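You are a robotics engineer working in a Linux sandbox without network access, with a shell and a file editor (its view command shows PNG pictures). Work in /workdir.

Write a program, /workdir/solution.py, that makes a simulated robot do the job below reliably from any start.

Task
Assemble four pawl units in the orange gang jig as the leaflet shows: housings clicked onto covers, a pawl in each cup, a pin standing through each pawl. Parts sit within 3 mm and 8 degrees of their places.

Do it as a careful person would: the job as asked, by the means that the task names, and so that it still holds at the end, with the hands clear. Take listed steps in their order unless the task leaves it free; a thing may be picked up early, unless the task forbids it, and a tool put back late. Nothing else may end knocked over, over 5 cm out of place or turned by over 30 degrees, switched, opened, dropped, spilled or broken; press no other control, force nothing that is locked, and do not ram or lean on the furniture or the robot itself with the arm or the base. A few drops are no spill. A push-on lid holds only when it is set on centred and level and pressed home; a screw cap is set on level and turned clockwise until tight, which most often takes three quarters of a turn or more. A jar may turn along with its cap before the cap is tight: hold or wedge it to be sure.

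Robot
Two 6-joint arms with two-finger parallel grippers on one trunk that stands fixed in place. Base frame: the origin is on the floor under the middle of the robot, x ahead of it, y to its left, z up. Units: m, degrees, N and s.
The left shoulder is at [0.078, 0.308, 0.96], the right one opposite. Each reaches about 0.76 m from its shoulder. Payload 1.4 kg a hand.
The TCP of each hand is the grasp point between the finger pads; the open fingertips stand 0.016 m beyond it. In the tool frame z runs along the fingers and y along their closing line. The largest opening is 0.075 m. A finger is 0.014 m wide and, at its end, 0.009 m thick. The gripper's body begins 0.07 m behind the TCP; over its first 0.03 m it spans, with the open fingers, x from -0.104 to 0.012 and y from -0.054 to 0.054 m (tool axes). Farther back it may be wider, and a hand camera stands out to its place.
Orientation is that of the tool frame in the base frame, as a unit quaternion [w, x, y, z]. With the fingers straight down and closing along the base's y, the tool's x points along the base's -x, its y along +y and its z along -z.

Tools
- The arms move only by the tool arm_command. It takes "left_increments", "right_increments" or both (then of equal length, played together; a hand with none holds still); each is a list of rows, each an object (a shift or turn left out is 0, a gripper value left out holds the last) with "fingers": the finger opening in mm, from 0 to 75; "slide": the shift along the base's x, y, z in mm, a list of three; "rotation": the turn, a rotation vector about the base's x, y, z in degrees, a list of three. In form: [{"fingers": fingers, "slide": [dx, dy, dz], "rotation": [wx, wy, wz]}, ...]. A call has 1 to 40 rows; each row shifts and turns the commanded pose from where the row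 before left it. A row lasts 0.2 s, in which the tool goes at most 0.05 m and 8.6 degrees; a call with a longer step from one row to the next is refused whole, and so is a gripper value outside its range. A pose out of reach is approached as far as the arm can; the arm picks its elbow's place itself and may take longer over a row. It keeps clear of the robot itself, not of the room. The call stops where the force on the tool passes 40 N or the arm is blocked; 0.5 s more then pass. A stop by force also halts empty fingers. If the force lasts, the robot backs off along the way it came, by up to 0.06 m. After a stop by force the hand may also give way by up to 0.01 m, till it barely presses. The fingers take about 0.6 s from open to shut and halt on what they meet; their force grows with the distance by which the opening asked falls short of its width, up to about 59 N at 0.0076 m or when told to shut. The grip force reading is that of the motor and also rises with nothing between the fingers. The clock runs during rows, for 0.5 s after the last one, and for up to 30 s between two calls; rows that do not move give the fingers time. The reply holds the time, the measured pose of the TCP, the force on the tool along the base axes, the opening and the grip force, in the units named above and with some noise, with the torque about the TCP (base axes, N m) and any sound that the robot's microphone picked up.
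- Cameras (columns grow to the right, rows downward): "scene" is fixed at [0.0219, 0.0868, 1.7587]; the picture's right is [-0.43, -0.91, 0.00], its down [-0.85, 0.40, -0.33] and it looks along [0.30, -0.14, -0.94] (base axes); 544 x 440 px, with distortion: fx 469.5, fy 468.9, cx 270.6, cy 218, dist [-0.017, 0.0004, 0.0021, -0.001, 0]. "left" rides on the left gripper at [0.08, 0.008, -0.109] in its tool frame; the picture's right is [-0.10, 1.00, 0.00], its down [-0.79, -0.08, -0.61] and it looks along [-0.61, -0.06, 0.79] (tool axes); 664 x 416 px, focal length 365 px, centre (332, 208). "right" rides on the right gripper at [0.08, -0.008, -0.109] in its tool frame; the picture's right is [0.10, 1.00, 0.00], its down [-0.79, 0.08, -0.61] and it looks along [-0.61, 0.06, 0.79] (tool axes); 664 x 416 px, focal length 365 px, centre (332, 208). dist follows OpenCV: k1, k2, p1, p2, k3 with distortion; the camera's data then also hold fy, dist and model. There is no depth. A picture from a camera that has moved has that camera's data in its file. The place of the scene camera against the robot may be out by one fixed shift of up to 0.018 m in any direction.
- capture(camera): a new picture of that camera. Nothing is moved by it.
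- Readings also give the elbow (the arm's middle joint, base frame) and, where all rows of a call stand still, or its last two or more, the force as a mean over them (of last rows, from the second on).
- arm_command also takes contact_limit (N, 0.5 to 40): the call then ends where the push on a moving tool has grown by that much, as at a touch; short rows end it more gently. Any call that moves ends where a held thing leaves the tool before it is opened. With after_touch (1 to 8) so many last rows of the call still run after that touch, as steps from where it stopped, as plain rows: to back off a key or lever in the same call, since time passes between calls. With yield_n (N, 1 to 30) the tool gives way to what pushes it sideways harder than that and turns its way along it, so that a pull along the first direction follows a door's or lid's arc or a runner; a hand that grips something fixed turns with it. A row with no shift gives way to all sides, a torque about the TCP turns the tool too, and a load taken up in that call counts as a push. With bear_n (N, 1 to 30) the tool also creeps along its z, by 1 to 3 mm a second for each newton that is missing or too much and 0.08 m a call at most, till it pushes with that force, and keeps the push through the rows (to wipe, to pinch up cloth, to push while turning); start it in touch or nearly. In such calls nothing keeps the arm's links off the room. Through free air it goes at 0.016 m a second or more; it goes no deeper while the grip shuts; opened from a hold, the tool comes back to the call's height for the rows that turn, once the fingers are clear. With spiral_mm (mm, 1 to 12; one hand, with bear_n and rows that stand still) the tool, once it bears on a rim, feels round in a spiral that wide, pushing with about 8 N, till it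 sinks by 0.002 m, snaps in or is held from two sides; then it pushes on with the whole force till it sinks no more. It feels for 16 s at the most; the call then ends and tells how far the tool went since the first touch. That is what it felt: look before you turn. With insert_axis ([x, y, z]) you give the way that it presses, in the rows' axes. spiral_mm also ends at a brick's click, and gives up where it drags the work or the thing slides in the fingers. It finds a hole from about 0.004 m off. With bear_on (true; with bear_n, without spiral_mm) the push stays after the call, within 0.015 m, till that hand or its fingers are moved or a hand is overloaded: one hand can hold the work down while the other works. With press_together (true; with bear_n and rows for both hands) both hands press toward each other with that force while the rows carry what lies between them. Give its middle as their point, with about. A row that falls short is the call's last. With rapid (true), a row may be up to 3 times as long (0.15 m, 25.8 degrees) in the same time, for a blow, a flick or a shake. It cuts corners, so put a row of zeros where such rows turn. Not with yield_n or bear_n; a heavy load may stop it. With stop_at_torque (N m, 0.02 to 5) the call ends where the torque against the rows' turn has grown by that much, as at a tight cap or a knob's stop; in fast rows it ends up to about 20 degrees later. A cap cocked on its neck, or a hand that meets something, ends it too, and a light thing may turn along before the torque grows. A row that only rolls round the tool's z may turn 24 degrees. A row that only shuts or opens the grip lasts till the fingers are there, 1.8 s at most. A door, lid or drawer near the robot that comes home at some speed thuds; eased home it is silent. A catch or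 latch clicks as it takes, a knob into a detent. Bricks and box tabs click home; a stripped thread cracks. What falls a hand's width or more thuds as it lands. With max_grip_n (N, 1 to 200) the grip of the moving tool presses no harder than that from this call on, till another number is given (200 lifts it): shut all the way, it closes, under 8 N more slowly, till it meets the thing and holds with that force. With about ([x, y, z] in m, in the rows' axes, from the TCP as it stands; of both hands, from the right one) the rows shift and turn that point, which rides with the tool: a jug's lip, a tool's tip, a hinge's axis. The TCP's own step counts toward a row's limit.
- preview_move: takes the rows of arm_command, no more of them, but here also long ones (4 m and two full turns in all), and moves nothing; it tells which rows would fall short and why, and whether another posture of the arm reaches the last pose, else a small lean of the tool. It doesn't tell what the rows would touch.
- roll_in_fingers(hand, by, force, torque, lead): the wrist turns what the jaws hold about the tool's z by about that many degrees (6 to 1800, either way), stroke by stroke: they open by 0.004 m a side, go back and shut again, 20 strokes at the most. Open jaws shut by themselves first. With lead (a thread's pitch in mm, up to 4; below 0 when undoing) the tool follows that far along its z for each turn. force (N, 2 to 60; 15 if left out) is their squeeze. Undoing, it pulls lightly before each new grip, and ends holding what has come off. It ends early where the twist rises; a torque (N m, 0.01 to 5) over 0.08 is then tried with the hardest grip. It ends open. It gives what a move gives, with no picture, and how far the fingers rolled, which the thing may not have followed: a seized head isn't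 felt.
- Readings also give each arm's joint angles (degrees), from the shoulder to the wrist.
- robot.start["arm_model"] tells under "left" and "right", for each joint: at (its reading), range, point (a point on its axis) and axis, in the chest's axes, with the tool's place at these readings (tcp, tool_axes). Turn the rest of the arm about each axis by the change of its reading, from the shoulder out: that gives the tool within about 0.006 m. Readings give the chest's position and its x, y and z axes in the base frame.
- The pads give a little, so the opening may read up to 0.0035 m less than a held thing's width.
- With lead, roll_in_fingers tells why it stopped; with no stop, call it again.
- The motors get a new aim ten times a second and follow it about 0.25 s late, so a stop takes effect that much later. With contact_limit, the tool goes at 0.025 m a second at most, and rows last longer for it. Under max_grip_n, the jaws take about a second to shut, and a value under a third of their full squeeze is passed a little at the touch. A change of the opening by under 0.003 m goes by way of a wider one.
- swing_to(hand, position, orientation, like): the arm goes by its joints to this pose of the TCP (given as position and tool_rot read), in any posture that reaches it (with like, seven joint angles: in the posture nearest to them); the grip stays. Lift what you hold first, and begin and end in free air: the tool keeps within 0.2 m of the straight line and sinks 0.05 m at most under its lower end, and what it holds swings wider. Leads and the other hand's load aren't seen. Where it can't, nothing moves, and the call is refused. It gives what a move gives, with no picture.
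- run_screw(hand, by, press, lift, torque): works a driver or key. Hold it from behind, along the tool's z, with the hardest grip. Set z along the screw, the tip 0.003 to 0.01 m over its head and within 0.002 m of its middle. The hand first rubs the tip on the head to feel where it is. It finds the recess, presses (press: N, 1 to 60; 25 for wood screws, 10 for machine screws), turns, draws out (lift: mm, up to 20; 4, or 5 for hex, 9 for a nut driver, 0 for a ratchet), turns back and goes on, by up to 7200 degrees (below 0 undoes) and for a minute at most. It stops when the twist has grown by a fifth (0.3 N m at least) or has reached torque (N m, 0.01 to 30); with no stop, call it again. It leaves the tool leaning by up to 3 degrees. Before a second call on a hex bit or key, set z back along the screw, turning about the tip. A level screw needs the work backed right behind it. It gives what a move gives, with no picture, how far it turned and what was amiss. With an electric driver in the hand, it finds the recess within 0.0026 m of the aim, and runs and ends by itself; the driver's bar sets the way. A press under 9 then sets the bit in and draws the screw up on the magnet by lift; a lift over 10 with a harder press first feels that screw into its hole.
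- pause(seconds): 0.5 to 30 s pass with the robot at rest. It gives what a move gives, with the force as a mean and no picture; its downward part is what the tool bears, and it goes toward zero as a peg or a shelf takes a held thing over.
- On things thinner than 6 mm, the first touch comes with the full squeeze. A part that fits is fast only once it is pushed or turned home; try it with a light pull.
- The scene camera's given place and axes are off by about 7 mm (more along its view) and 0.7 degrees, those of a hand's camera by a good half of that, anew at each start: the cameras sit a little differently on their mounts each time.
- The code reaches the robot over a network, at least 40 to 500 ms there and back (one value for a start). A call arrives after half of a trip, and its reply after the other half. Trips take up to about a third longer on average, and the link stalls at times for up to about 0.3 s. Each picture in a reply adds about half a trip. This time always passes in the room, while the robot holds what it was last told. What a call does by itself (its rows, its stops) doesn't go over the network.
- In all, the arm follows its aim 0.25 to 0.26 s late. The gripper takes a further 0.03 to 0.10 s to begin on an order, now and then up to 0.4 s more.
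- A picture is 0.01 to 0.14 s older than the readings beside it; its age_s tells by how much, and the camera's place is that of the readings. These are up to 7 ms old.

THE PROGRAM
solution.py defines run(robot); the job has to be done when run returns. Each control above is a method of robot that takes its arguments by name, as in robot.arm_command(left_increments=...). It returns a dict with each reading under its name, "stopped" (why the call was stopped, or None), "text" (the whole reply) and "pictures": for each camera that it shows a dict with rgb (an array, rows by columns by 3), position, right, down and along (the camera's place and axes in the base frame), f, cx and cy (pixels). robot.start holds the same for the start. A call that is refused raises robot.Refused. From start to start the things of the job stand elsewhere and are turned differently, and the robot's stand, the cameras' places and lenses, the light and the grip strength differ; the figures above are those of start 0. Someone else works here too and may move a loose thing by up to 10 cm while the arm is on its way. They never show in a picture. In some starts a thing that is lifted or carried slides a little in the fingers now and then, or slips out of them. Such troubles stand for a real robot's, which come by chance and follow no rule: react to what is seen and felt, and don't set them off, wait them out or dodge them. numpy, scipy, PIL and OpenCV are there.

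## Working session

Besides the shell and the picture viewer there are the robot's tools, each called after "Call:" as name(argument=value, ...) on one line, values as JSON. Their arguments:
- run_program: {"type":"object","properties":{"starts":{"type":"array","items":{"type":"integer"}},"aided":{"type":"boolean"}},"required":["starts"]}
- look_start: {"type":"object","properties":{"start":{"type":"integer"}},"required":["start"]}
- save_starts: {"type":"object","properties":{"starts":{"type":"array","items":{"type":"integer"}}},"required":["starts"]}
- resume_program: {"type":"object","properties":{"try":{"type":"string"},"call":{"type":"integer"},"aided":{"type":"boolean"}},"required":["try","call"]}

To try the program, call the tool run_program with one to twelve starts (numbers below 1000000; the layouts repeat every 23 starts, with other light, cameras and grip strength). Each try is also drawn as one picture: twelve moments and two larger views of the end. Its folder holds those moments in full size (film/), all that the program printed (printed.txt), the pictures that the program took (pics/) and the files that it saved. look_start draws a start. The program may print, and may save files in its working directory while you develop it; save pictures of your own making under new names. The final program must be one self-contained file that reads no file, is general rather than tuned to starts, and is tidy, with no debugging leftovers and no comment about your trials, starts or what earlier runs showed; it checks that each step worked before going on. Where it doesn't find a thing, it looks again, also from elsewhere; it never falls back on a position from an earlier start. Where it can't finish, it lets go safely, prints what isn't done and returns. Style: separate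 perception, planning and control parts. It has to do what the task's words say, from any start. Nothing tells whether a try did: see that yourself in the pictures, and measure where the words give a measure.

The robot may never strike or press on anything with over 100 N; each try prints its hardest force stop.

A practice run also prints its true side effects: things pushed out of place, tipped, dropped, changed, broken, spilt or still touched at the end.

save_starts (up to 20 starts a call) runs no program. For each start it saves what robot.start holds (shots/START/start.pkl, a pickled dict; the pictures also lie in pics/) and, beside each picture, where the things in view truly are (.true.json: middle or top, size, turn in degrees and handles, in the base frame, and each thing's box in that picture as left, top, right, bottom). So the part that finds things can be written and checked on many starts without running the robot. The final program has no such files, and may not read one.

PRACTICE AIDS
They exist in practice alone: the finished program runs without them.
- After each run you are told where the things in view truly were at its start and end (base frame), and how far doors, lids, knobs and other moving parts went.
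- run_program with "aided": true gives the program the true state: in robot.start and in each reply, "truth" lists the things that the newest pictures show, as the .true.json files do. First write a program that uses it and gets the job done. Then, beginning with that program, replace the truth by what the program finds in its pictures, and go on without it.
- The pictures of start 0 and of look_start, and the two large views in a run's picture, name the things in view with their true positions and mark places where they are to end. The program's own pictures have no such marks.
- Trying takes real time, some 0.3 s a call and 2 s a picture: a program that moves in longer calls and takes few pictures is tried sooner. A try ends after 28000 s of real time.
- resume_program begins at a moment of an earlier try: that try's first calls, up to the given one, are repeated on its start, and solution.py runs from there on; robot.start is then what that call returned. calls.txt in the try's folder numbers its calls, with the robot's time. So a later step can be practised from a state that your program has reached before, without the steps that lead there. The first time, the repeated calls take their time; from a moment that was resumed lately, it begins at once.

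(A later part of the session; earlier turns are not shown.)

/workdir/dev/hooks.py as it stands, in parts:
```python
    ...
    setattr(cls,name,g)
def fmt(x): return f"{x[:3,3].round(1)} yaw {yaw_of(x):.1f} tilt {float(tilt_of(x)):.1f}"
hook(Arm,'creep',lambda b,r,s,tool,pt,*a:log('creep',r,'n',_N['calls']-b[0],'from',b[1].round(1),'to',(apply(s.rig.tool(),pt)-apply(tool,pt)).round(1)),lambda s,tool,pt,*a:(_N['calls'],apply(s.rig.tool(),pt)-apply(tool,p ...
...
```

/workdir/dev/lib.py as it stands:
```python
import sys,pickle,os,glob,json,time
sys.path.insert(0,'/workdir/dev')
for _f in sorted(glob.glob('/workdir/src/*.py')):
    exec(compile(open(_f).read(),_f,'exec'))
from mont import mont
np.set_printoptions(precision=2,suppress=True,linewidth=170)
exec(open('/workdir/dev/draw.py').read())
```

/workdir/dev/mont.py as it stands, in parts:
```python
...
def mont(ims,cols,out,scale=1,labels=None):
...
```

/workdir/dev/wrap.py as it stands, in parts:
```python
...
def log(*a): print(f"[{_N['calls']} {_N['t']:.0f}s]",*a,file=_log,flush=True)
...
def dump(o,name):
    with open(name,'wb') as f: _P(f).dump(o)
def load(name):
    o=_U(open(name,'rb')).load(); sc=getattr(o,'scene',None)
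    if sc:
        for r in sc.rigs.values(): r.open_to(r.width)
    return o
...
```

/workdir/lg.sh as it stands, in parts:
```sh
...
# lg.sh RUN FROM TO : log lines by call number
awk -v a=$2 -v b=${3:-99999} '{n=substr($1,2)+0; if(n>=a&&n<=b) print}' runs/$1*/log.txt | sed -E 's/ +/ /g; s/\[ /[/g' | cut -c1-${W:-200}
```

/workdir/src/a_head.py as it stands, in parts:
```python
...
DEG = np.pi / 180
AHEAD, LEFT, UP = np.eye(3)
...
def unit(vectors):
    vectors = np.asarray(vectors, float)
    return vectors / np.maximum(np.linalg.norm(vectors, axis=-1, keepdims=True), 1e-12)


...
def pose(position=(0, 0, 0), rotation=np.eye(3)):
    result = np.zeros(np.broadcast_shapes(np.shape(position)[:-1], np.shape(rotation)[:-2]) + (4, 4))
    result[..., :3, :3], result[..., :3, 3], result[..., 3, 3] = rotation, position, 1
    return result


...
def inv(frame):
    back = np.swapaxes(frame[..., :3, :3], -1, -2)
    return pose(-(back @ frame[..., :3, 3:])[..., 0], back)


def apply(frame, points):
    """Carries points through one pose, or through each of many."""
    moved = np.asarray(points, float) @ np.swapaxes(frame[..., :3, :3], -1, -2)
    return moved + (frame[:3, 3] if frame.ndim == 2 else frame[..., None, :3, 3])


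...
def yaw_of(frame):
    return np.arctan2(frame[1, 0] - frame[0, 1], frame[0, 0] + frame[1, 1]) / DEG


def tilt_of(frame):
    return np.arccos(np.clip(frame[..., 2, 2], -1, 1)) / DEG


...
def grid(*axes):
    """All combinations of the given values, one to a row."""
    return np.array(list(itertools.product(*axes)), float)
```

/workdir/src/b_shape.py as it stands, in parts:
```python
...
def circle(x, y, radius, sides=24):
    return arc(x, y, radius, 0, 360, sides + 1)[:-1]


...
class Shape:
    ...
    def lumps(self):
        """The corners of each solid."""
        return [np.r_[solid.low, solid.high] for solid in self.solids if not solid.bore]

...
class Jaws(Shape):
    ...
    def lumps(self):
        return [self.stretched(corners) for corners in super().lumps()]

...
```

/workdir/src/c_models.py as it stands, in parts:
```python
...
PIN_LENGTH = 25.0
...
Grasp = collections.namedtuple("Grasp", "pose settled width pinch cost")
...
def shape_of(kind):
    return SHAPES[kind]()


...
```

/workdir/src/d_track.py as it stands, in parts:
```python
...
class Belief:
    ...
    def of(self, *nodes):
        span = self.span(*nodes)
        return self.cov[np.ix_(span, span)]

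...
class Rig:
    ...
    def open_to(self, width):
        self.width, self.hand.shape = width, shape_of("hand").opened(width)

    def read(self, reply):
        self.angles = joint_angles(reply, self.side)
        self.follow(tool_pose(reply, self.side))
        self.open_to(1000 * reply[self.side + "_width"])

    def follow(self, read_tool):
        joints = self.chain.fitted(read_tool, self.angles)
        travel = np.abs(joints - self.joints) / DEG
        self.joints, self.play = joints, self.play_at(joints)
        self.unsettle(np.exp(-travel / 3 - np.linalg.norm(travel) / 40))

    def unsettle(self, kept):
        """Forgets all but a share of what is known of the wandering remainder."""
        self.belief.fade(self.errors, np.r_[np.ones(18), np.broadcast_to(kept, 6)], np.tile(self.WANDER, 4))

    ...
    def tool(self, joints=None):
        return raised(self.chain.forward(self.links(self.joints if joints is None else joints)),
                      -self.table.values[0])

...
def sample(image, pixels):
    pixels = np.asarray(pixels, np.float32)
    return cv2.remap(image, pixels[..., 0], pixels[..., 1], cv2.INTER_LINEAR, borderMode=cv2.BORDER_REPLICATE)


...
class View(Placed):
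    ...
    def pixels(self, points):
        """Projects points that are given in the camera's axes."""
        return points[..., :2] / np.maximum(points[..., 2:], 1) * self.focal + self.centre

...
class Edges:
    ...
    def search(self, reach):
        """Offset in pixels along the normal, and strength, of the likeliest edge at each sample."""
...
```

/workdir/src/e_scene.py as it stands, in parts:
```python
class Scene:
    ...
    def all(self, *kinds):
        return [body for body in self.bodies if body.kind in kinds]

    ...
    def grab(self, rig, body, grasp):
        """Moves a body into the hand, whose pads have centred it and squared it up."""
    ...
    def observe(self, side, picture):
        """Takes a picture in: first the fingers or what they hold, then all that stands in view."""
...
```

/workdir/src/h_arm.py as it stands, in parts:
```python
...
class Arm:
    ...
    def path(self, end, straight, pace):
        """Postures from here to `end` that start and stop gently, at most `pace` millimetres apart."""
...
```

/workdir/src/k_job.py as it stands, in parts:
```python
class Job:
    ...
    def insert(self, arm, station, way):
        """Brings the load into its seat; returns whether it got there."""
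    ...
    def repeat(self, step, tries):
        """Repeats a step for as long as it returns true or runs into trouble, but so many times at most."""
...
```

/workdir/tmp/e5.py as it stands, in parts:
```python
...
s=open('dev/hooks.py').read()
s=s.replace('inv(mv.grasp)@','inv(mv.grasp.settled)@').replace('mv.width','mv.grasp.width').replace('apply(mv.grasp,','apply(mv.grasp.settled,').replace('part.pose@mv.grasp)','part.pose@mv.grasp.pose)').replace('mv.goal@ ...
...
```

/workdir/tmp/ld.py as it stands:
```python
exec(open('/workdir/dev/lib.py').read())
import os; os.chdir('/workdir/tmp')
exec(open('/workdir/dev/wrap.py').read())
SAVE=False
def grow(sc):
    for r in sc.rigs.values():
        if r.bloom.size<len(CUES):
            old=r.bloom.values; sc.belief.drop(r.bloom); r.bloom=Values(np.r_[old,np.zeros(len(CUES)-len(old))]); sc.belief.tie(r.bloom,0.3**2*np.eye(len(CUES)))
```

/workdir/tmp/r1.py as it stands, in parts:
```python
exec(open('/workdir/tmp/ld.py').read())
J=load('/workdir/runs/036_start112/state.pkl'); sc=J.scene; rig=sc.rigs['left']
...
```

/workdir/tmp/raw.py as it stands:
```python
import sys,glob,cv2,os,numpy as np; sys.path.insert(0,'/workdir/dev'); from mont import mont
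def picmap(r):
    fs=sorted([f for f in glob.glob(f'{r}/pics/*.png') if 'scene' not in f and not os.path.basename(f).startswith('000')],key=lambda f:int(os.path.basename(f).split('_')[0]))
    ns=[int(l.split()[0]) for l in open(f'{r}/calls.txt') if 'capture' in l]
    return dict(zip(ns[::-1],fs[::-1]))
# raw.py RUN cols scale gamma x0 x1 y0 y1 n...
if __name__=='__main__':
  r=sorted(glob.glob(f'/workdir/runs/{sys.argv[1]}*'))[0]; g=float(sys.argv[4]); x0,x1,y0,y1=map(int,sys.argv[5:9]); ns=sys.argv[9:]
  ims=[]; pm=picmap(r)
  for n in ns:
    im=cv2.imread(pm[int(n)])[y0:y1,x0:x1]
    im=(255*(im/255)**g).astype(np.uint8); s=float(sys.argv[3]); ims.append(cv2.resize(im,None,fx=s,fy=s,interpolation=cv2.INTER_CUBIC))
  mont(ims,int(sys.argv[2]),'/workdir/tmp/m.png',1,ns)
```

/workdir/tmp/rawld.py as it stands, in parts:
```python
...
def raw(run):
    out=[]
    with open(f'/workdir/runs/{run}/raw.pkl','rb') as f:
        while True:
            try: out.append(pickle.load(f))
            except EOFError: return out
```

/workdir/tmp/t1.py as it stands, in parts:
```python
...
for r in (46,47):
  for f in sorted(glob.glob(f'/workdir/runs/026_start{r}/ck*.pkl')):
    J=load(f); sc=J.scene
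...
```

```bash
cd /workdir && cat > tmp/rp.py <<'E'
exec(open('/workdir/tmp/ld.py').read())
import re
sys.path.insert(0,'/workdir/tmp')
from raw import picmap
class Rec:
    """replays the perception of a recorded run from a checkpoint"""
    def __init__(s,run):
        s.r=sorted(glob.glob(f'/workdir/runs/{run}*'))[0]; s.pm=picmap(s.r); s.raw={}
        f=open(s.r+'/raw.pkl','rb')
        try:
            while 1: d=pickle.load(f); s.raw[d['n']]=d
        except EOFError: pass
        s.lines=[(int(l[1:].split()[0]),l.split('] ',1)[1].strip()) for l in open(s.r+'/log.txt') if re.match(r'\[\d+ \d+s\] ',l)]
        s.w={}
        for n,l in s.lines:
            if l.startswith('fingers'): s.w[n]=float(l.split()[2])
            elif l.startswith('move'): s.w[n]=float(l.split()[-1])
        s.cks=sorted(int(os.path.basename(f)[2:-4]) for f in glob.glob(s.r+'/ck*.pkl'))
    def ck(s,n):
        s.n=max(c for c in s.cks if c<=n); s.J=load(f'{s.r}/ck{s.n}.pkl'); s.sc=s.J.scene; return s.J
    def pic(s,n):
        f=s.pm[n]; d=json.load(open(f.replace('.png','.json'))); d['rgb']=cv2.imread(f)[:,:,::-1].copy()
        return os.path.basename(f).split('_')[1][:-4],d
    def step(s):
        s.n+=1; n=s.n
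        if n in s.pm: return s.sc.observe(*s.pic(n))
        d=s.raw.get(n)
        if d:
            rig=s.sc.rigs[d['side']]; rig.angles=np.delete(d['qa'],2)*DEG; rig.follow(d['read'])
            if n in s.w: rig.open_to(s.w[n])
            if d['fing']: rig.unsettle(0.3)
    def upto(s,n):
        v=None
        while s.n<n: v=s.step() or v
        return v
    def find(s,pat): return [(n,l) for n,l in s.lines if re.search(pat,l)]
def fmt(x): return f"{x[:3,3].round(1)} yaw {yaw_of(x):.1f} tilt {float(tilt_of(x)):.1f}"
E
cat > tmp/p1.py <<'E'
exec(open('/workdir/tmp/rp.py').read())
# grasp-time prior of the pin against later pictures
out=[]
for run in sys.argv[1:]:
    R=Rec(run)
    for n0,l in R.find('GRIP pin'):
        g=[n for n,l in R.find('GRIPPED|TROUBLE') if n>n0][0]
        if not any(n==g for n,l in R.find('GRIPPED')): continue
        nxt=min([n for n,l in R.find('^fingers 1|TROUBLE') if n>g]+[99999])
        if nxt-g<6: continue
        R.ck(n0); R.upto(g-1); sc=R.sc; rig=sc.rigs[R.raw[g-1]['side']]
        tip=apply(rig.tool(),10*UP); pin=min(sc.all('pin'),key=lambda p:np.linalg.norm(p.middle-tip))
        rel=inv(pin.pose)@rig.tool()
        sc.grab(rig,pin,Grasp(rel,rel,4.92,np.array([0,0,24.]),0))
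        later=[n for n in R.pm if g<=n<nxt]; later.sort()
        out.append(dict(run=run,g=g,pose=pin.pose.copy(),hand=rig.hand.pose.copy(),cov=sc.belief.of(pin),pics=later,files=[R.pm[n] for n in later],f=R.pic(g)[1]['f'],lean=l.split()[-2:]))
        print(run,g,fmt(inv(rig.hand.pose)@pin.pose),np.sqrt(np.diag(sc.belief.of(pin)))*[1,1,1,57,57,57],len(later),flush=True)
pickle.dump(out,open(f'/workdir/tmp/p1_{sys.argv[1]}.pkl','wb'))
E
(python3 tmp/p1.py 036_start94 036_start96 > tmp/o1.txt 2>&1 &  python3 tmp/p1.py 036_start110 036_start112 > tmp/o2.txt 2>&1; wait); cat tmp/o1.txt tmp/o2.txt
```

```text
036_start94 616 [-0.2 -0.  37. ] yaw -88.4 tilt 179.7 [0.45 1.05 0.84 1.55 0.83 2.49] 9
036_start94 742 [-0.3 -0.  36.5] yaw -73.7 tilt 179.7 [0.37 1.08 0.82 1.57 0.74 2.49] 41
036_start94 1177 [-0.4 -0.  36.4] yaw 75.5 tilt 179.9 [0.52 1.39 0.88 2.7  1.03 5.36] 11
036_start94 1325 [ 0.3 -0.  36.7] yaw -59.1 tilt 179.9 [0.66 1.   0.8  1.4  1.01 2.49] 10
036_start94 1410 [-0.7  0.  36.3] yaw -52.4 tilt 179.9 [1.06 0.67 0.81 0.99 1.37 2.49] 9
036_start96 632 [-3.1  0.  33.5] yaw 89.5 tilt 172.1 [0.37 1.14 1.05 1.6  0.74 2.48] 20
036_start96 848 [ 0.4 -0.  37. ] yaw -143.7 tilt 179.7 [0.85 0.84 0.98 1.25 1.26 2.49] 8
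036_start96 935 [-3.1  0.1 35.7] yaw -122.2 tilt 172.5 [0.65 0.98 0.95 1.45 1.04 2.48] 8
036_start96 1006 [ 9.1  0.  33.2] yaw -44.6 tilt 155.8 [0.9  0.89 0.96 1.23 1.25 2.39] 11
036_start110 644 [ 8.9  0.  37.1] yaw -29.7 tilt 163.7 [1.07 0.69 1.07 1.03 1.45 2.44] 41
036_start110 1031 [ 0.9 -0.  36.1] yaw -157.2 tilt 179.7 [0.84 0.84 0.98 1.2  1.21 2.49] 5
036_start110 1063 [-0.3  0.  38.5] yaw 122.9 tilt 179.9 [0.48 1.21 1.   1.94 0.89 4.74] 7
036_start110 1135 [ 8.1 -0.3 33.4] yaw 1.3 tilt 156.2 [1.2  0.37 0.96 0.74 1.54 2.39] 10
036_start110 1204 [13.2  0.  33.4] yaw 44.8 tilt 148.0 [0.82 0.81 0.94 1.2  1.21 2.32] 44
036_start112 646 [-4.1  0.1 37.9] yaw -136.8 tilt 170.0 [0.85 0.85 1.06 1.28 1.29 2.47] 8
036_start112 781 [-3.6  0.  37.9] yaw -120.0 tilt 172.2 [0.65 0.98 1.01 1.37 1.   2.48] 7
036_start112 875 [-25.2  -0.1  48.6] yaw 60.6 tilt 156.0 [0.64 0.98 0.98 1.39 1.01 2.39] 17
036_start112 1159 [10.9  0.  34.6] yaw 60.1 tilt 156.0 [0.65 0.99 0.97 1.38 1.   2.39] 11
```

```bash
cd /workdir && cat > tmp/p2.py <<'E'
exec(open('/workdir/tmp/ld.py').read())
D=sum([pickle.load(open(f,'rb')) for f in ('/workdir/tmp/p1_036_start94.pkl','/workdir/tmp/p1_036_start110.pkl')],[])
ims=[];names=[]
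S=5
for d in D:
  if d['g']==875: continue
  for k in (3,4):
    im=cv2.imread(d['files'][k]); 
    px=lambda p:(lambda q:q[...,:2]/q[...,2:]*d['f']+(331.5,207.5))(apply(d['pose'],p))
    c=px(np.array([0,0,0.])); x0,y0=int(c[0])-16,int(c[1])-18
    im=cv2.resize(im[y0:y0+56,x0:x0+32],None,fx=S,fy=S,interpolation=cv2.INTER_CUBIC)
    for lump in shape_of('pin').lumps():
        h=cv2.convexHull(np.round(((px(lump)-(x0,y0)+0.5)*S-0.5)*16).astype(np.int32))
        if k==4: cv2.polylines(im,[h],True,(0,255,0),1,cv2.LINE_AA,4)
        elif lump[:,2].min()==0: cv2.polylines(im,[h],True,(0,255,0),1,cv2.LINE_AA,4)
    ims.append(im); names.append(f"{d['run'][9:]} {d['pics'][k]}")
mont(ims,12,'/workdir/tmp/m.png',1,names)
E
python3 tmp/p2.py
```

```text
(no output)
```

View /workdir/tmp/m.png

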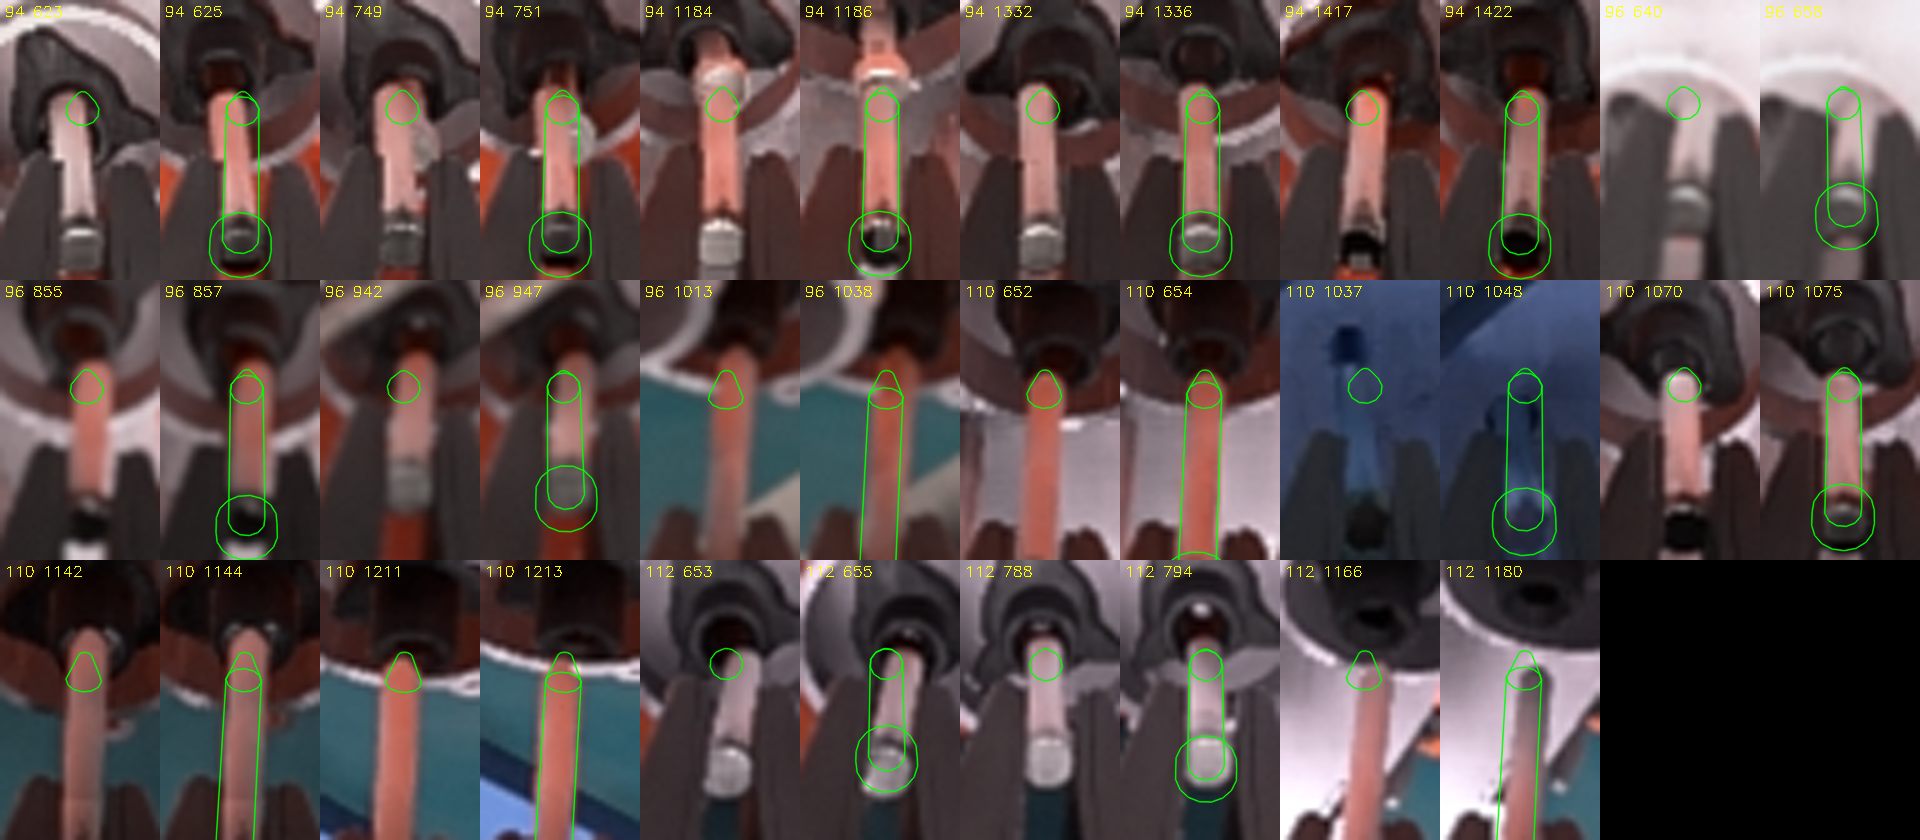

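```bash
cd /workdir && cat > tmp/p3.py <<'E'
exec(open('/workdir/tmp/ld.py').read())
D=sum([pickle.load(open(f,'rb')) for f in ('/workdir/tmp/p1_036_start94.pkl','/workdir/tmp/p1_036_start110.pkl')],[])
def find_tip(red,px,frame):
    heights=np.array([0,2.5,6])
    rings=np.vstack([np.c_[circle(0,0,r),np.full(24,z)] for r,z in ((0.6,0),(1.48,2.5),(1.48,12))])
    tip,head=px(apply(frame,np.outer((0,PIN_LENGTH),UP)))
    way=unit(tip-head); pts=px(apply(frame,rings))
    # support points of the silhouette
    a=np.linspace(-90,90,13)*DEG; side=way[::-1]*(1,-1)
    normals=np.outer(np.cos(a),way)+np.outer(np.sin(a),side)
    out=pts[(pts[:48]@normals.T).argmax(0)]
    extra=np.array([out[k]-s*way for k in (0,-1) for s in (1.5,3,4.5)]); en=np.repeat(normals[[0,-1]],3,0)
    out=np.r_[out,extra]; normals=np.r_[normals,en]
    sh=grid(np.arange(-8,8.1,0.25),np.arange(-14,14.1,0.25))
    P=out[None]+sh[:,None]
    inner,outer=(sample(red,P+k*normals) for k in (-1.2,1.8))
    step=(inner-outer)/(inner+outer+30)
    s=np.tanh(step/0.4)
    groups=[np.r_[0:4,13:16],np.r_[4:9],np.r_[9:13,16:19]]
    g=np.array([s[:,i].mean(1) for i in groups])
    merit=(g.mean(0)+g.min(0))/2
    best=np.argmax(merit-0.0012*(sh**2@(1.5,1)))
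    return sh[best],merit[best],tip,out
ims=[];names=[];S=5
for d in D:
  if d['g']==875: continue
  row=[]
  for k,(n,f) in enumerate(zip(d['pics'],d['files'])):
    im=cv2.imread(f); px=lambda q:q[...,:2]/q[...,2:]*d['f']+(331.5,207.5)
    red=cv2.GaussianBlur(im[:,:,2].astype(np.float32),(0,0),0.5)
    s,m,tip,out=find_tip(red,px,d['pose'])
    if k<16: row.append(f'{n}:({s[0]:.1f},{s[1]:.1f}){m:.2f}')
    if m>0.45 and k<12:
        x0,y0=int(tip[0])-16,int(tip[1])-20
        im=cv2.resize(im[y0:y0+40,x0:x0+32],None,fx=4,fy=4,interpolation=cv2.INTER_CUBIC)
        for q in out+s: cv2.circle(im,tuple(np.round(((q-(x0,y0)+0.5)*4-0.5)*16).astype(int)),12,(0,255,0),-1,cv2.LINE_AA,4)
        ims.append(im); names.append(f"{n} {m:.2f}")
  print(d['run'][9:],d['lean'],' '.join(row))
mont(ims,15,'/workdir/tmp/m.png',1,names)
E
python3 tmp/p3.py
```

```text
94 ['1', '0'] 616:(1.0,13.8)0.23 618:(-2.0,8.0)0.17 621:(-3.0,-0.2)0.76 623:(-2.8,0.5)0.84 625:(-3.0,-0.2)0.81 630:(-3.0,0.0)0.78 640:(-2.5,0.0)0.74 656:(-2.0,3.2)0.77 679:(-0.8,14.0)0.66
94 ['0', '0'] 742:(0.0,9.2)0.16 744:(0.5,6.8)0.16 747:(-3.8,-8.8)0.55 749:(-0.2,-2.5)0.62 751:(-1.0,-2.0)0.56 759:(-1.8,-2.0)0.62 761:(-1.8,-1.0)0.70 777:(-2.0,-1.5)0.81 788:(-3.0,-1.2)0.74 790:(-3.0,-5.8)0.71 797:(-2.0,-1.8)0.64 815:(-2.2,-1.2)0.78 823:(-1.8,-1.8)0.64 825:(-2.5,-1.0)0.66 838:(-3.2,-1.0)0.65 856:(-3.5,-1.8)0.63
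94 ['1', '0'] 1177:(-0.8,9.8)0.20 1179:(0.0,0.2)0.20 1182:(-0.5,-0.5)0.39 1184:(-1.0,-9.8)0.58 1186:(-0.8,0.5)0.38 1196:(1.2,-9.5)0.26 1198:(-1.0,-0.2)0.33 1205:(-0.8,-1.0)0.43 1216:(-1.0,-0.2)0.47 1219:(-1.0,-0.5)0.49 1243:(-0.8,-0.2)0.45
94 ['0', '0'] 1325:(1.2,12.2)0.28 1327:(0.5,2.5)0.13 1330:(-1.0,-0.5)0.29 1332:(-1.2,-1.8)0.85 1336:(-1.2,-1.5)0.70 1355:(-1.2,2.2)0.46 1364:(-1.2,0.2)0.58 1369:(-1.0,1.2)0.54 1371:(-1.8,2.2)0.57 1389:(-0.2,13.5)0.50
94 ['1', '0'] 1410:(0.0,-7.0)0.23 1412:(2.0,0.5)0.25 1415:(1.2,-4.0)0.31 1417:(1.2,-1.0)0.87 1422:(1.2,-1.0)0.79 1425:(1.2,-0.8)0.80 1449:(1.8,0.8)0.80 1456:(1.2,0.8)0.77 1486:(0.0,13.0)0.62
96 ['8', '8'] 632:(1.2,8.2)0.13 634:(1.5,3.8)0.09 638:(0.0,5.2)0.16 640:(1.8,4.0)0.23 658:(1.8,5.2)0.27 661:(1.8,3.5)0.28 664:(2.0,4.5)0.25 666:(1.8,4.8)0.26 681:(1.8,5.8)0.28 684:(1.8,4.8)0.26 702:(2.0,4.8)0.28 708:(1.8,3.8)0.29 714:(1.8,4.8)0.25 740:(1.8,4.8)0.30 768:(1.8,4.8)0.21 770:(1.5,6.5)0.24
96 ['0', '0'] 848:(-4.0,-6.8)0.15 850:(1.0,8.0)0.14 853:(-2.5,-8.8)0.21 855:(1.2,-1.8)0.67 857:(1.2,-2.0)0.69 862:(1.5,-1.8)0.66 875:(2.0,-1.8)0.65 894:(0.8,12.2)0.62
96 ['7', '8'] 935:(1.0,7.5)0.17 937:(5.5,4.0)0.11 940:(2.8,-3.0)0.44 942:(2.5,-4.0)0.76 947:(2.5,-3.8)0.67 964:(1.8,-1.2)0.52 973:(1.5,-1.2)0.52 982:(1.8,9.0)0.35
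96 ['24', '24'] 1006:(4.2,-3.0)0.16 1008:(2.5,-3.8)0.42 1011:(2.0,-4.0)0.69 1013:(2.2,-4.8)0.59 1038:(1.8,-4.2)0.51 1047:(2.0,-4.2)0.55 1060:(2.2,-4.0)0.53 1075:(1.0,6.0)0.52 1081:(0.0,7.5)0.41 1084:(1.5,7.0)0.50 1115:(-1.8,2.8)0.12
110 ['16', '16'] 644:(3.5,0.2)0.19 646:(0.8,1.2)0.37 650:(3.0,0.0)0.06 652:(0.5,-0.8)0.73 654:(0.5,-0.5)0.63 659:(3.5,-2.2)0.27 670:(-1.0,0.2)0.36 674:(2.5,-0.8)0.25 676:(0.5,-0.5)0.63 686:(4.2,1.2)0.31 697:(-0.8,-0.2)0.34 705:(-4.8,-3.8)0.29 707:(0.2,-0.5)0.40 709:(3.2,-0.8)0.30 719:(-6.0,0.2)0.39 729:(3.5,1.0)0.37
110 ['0', '0'] 1031:(-4.8,-9.5)0.15 1033:(2.5,2.2)0.08 1035:(-2.5,-0.5)0.29 1037:(-2.0,-1.5)0.15 1048:(-2.2,7.5)0.06
110 ['4', '0'] 1063:(-1.0,10.8)0.31 1065:(-0.2,1.8)0.12 1068:(-0.2,1.8)0.29 1070:(-0.5,-0.2)0.80 1075:(-0.5,0.0)0.62 1084:(-0.5,1.2)0.83 1099:(-0.2,12.5)0.76
110 ['24', '24'] 1135:(2.0,0.2)0.21 1137:(1.5,-3.8)0.45 1140:(0.5,-4.2)0.71 1142:(1.0,-5.0)0.85 1144:(1.0,-5.2)0.82 1150:(1.0,-5.0)0.73 1155:(1.0,-5.5)0.78 1158:(1.2,-4.8)0.80 1172:(1.2,0.0)0.78 1181:(-6.0,4.5)0.27
110 ['31', '32'] 1204:(1.0,4.8)0.12 1206:(-0.2,1.5)0.71 1209:(-0.5,1.0)0.74 1211:(-0.5,2.0)0.74 1213:(-0.5,1.0)0.77 1230:(-0.5,-2.2)0.64 1241:(-0.2,1.0)0.64 1249:(-1.2,-2.8)0.40 1251:(-0.8,1.0)0.80 1258:(-0.5,-0.2)0.68 1272:(-0.5,1.0)0.71 1278:(-0.5,-0.2)0.64 1280:(-0.5,0.8)0.82 1297:(-0.2,0.8)0.72 1302:(-0.5,1.0)0.70 1323:(-1.2,12.5)0.68
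112 ['8', '8'] 646:(-2.8,-8.8)0.22 648:(4.8,4.0)0.07 651:(3.2,0.8)0.57 653:(3.2,-0.2)0.74 655:(3.2,0.2)0.87 661:(3.2,-0.5)0.83 673:(3.2,2.8)0.57 694:(2.2,7.5)0.25
112 ['8', '8'] 781:(0.8,13.8)0.60 783:(0.2,-1.5)0.20 786:(-0.2,-1.5)0.43 788:(-0.2,-2.2)0.77 794:(-0.8,-3.2)0.57 810:(0.2,0.5)0.50 838:(0.2,9.5)0.57
112 ['24', '24'] 1159:(-1.8,0.2)0.11 1161:(2.2,2.8)0.76 1164:(3.5,1.2)0.04 1166:(-0.8,2.2)0.36 1180:(-3.0,-3.0)0.36 1199:(2.2,4.2)0.38 1212:(1.5,7.0)0.42 1222:(1.0,10.5)0.39 1235:(1.5,7.0)0.40 1242:(1.0,7.8)0.42 1280:(0.8,11.0)0.22
```

View /workdir/tmp/m.png

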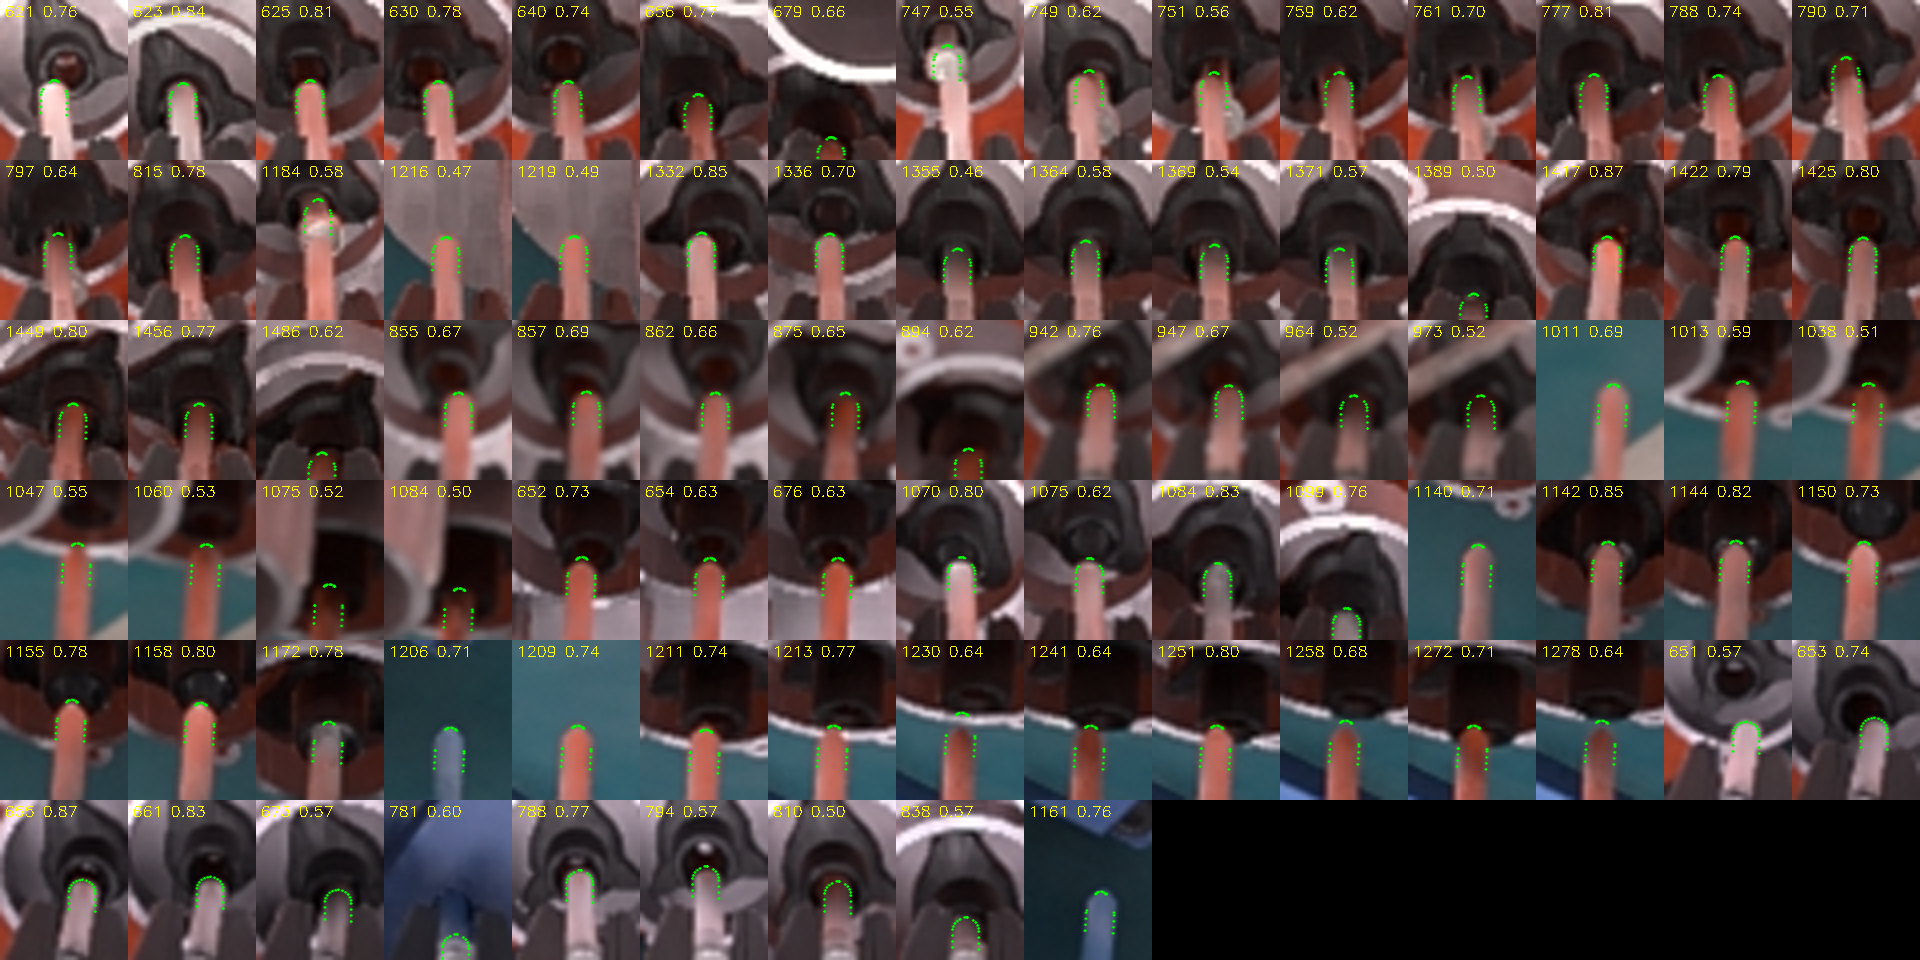

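```bash
cd /workdir && cat > tmp/p4.py <<'E'
exec(open('/workdir/tmp/rp.py').read())
D=sum([pickle.load(open(f,'rb')) for f in ('/workdir/tmp/p1_036_start94.pkl','/workdir/tmp/p1_036_start110.pkl')],[])
C={616:(679,(-2.9,0)),1325:(1389,(-1.2,-1.7)),1410:(1486,(1.2,-1)),848:(894,(1.3,-1.9)),935:(982,(2.5,-3.9)),1006:(1115,(2.1,-4.2)),1063:(1099,(-.5,-.2)),1135:(1181,(1,-5)),646:(694,(3.2,0)),781:(838,(-.2,-2.2)),1159:(1280,(2.2,2.8))}
for d in D:
    if d['g'] not in C: continue
    n,s=C[d['g']]; R=Rec(d['run']); nx=min(c for c in R.cks if c>n); J=R.ck(nx); sc=J.scene
    pics=[k for k in sorted(R.pm) if k<=nx][-len(sc.views):]
    v=sc.views[pics.index(n)]
    tip=d['pose'][:3,3]; ray=unit(np.r_[(v.pixels(tip)+s-v.centre)/v.focal,1])
    st=min(range(4),key=lambda k:np.linalg.norm((J.seat('pin',k)[:3,3]-apply(v.pose,tip))))
    seat=J.seat('pin',st); o=v.pose[:3,3]-seat[:3,3]; r=v.pose[:3,:3]@ray
    t=-(o[:2]@r[:2])/(r[:2]@r[:2]); p=o+t*r
    true=ray*t; Rh=d['hand'][:3,:3]; Rw=v.pose[:3,:3]
    way=unit(r*(1,1,0))
    e=Rw@(true-tip)
    print(d['run'][9:],d['g'],d['lean'],'miss lateral',round(np.cross(way,p)[2],2),'tip z at the end',round(p[2],1),'| true-prior: away from camera',round(e@way,2),'up',round(e[2],2),'| along ray',round(t-np.linalg.norm(tip),2),'prior z',round((apply(v.pose,tip)-seat[:3,3])[2],1),'sight',round(np.degrees(np.arccos(-r[2]))))
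E
python3 tmp/p4.py
```

```text
94 616 ['1', '0'] miss lateral -0.14 tip z at the end -1.0 | true-prior: away from camera 0.31 up -0.69 | along ray 0.75 prior z -0.3 sight 30
94 1325 ['0', '0'] miss lateral -0.25 tip z at the end -1.7 | true-prior: away from camera -0.08 up -1.23 | along ray 1.01 prior z -0.4 sight 31
94 1410 ['1', '0'] miss lateral 0.09 tip z at the end -1.0 | true-prior: away from camera 0.45 up -1.81 | along ray 1.81 prior z 0.8 sight 27
96 848 ['0', '0'] miss lateral -0.27 tip z at the end -1.3 | true-prior: away from camera -0.13 up -1.45 | along ray 1.18 prior z 0.1 sight 30
96 935 ['7', '8'] miss lateral 0.7 tip z at the end -2.1 | true-prior: away from camera -0.46 up -2.73 | along ray 2.29 prior z 0.6 sight 24
96 1006 ['24', '24'] miss lateral -0.01 tip z at the end -0.6 | true-prior: away from camera -1.74 up -1.03 | along ray -0.92 prior z 0.4 sight 57
110 1063 ['4', '0'] miss lateral -0.0 tip z at the end -0.5 | true-prior: away from camera -0.14 up 0.1 | along ray -0.15 prior z -0.6 sight 29
110 1135 ['24', '24'] miss lateral -0.15 tip z at the end 0.4 | true-prior: away from camera -0.93 up -2.01 | along ray 0.79 prior z 2.4 sight 44Traceback (most recent call last):
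  File "/workdir/tmp/p4.py", line 10, in <module>
    st=min(range(4),key=lambda k:np.linalg.norm((J.seat('pin',k)[:3,3]-apply(v.pose,tip))))
  File "/workdir/tmp/p4.py", line 10, in <lambda>
    st=min(range(4),key=lambda k:np.linalg.norm((J.seat('pin',k)[:3,3]-apply(v.pose,tip))))
                                                 ~~~~~~^^^^^^^^^
  File "/workdir/src/k_job.py", line 22, in seat
    housing = self.units[station]["housing"].pose
              ~~~~~~~~~~~~~~~~~~~^^^^^^^^^^^
KeyError: 'housing'
```

```bash
cd /workdir && cat > tmp/p5.py <<'E'
exec(open('/workdir/tmp/rp.py').read())
# collect examine views: (run, call, has pin)
out=[]
for run in ('036_start94','036_start96','036_start110','036_start112'):
    R=Rec(run); ex=R.find('^EXAMINED (pin|pawl)')
    for n in sorted({n for n,l in ex}):
        if n not in R.cks: continue
        ls=[l for m,l in ex if m==n]; at=np.array(re.findall(r'at \[\s*(-?\d+)\.\s+(-?\d+)\.',ls[-1])[0],float)
        J=R.ck(n); sc=J.scene
        st=min([k for k in range(4) if 'housing' in J.units[k]],key=lambda k:np.linalg.norm(J.seat('pin',k)[:2,3]-at))
        seat=J.seat('pin',st); pics=[k for k in sorted(R.pm) if k<=n][-len(sc.views):]
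        for v,k in list(zip(sc.views,pics))[-3:]:
            out.append(dict(run=run,n=n,k=k,kind='none' if 'pin' not in ls[0] else 'NONE' if 'NONE' in ls[0] else 'pin',frame=inv(v.pose)@seat,file=R.pm[k],f=v.focal))
pickle.dump(out,open('/workdir/tmp/p5.pkl','wb')); print(len(out))
E
python3 tmp/p5.py; cat > tmp/p6.py <<'E'
exec(open('/workdir/tmp/ld.py').read())
D=pickle.load(open('/workdir/tmp/p5.pkl','rb')); ims=[];names=[]
for d in D:
    if d['kind'] not in sys.argv[1:]: continue
    im=cv2.imread(d['file']); px=lambda p:(lambda q:q[...,:2]/q[...,2:]*d['f']+(331.5,207.5))(apply(d['frame'],p))
    c=px(np.array([0,0,19.])); x0,y0=int(c[0])-20,int(c[1])-24
    im=cv2.resize(im[y0:y0+48,x0:x0+40],None,fx=4,fy=4,interpolation=cv2.INTER_CUBIC)
    for q in px(np.c_[circle(0,0,2.46,8),np.full(8,25)]): cv2.circle(im,tuple(np.round(((q-(x0,y0)+0.5)*4-0.5)*16).astype(int)),14,(0,255,0),-1,cv2.LINE_AA,4)
    ims.append(im); names.append(f"{d['run'][9:]} {d['k']} {d['kind']}")
mont(ims[:72],12,'/workdir/tmp/m.png',1,names)
E
python3 tmp/p6.py pin NONE
```

```text
114
```

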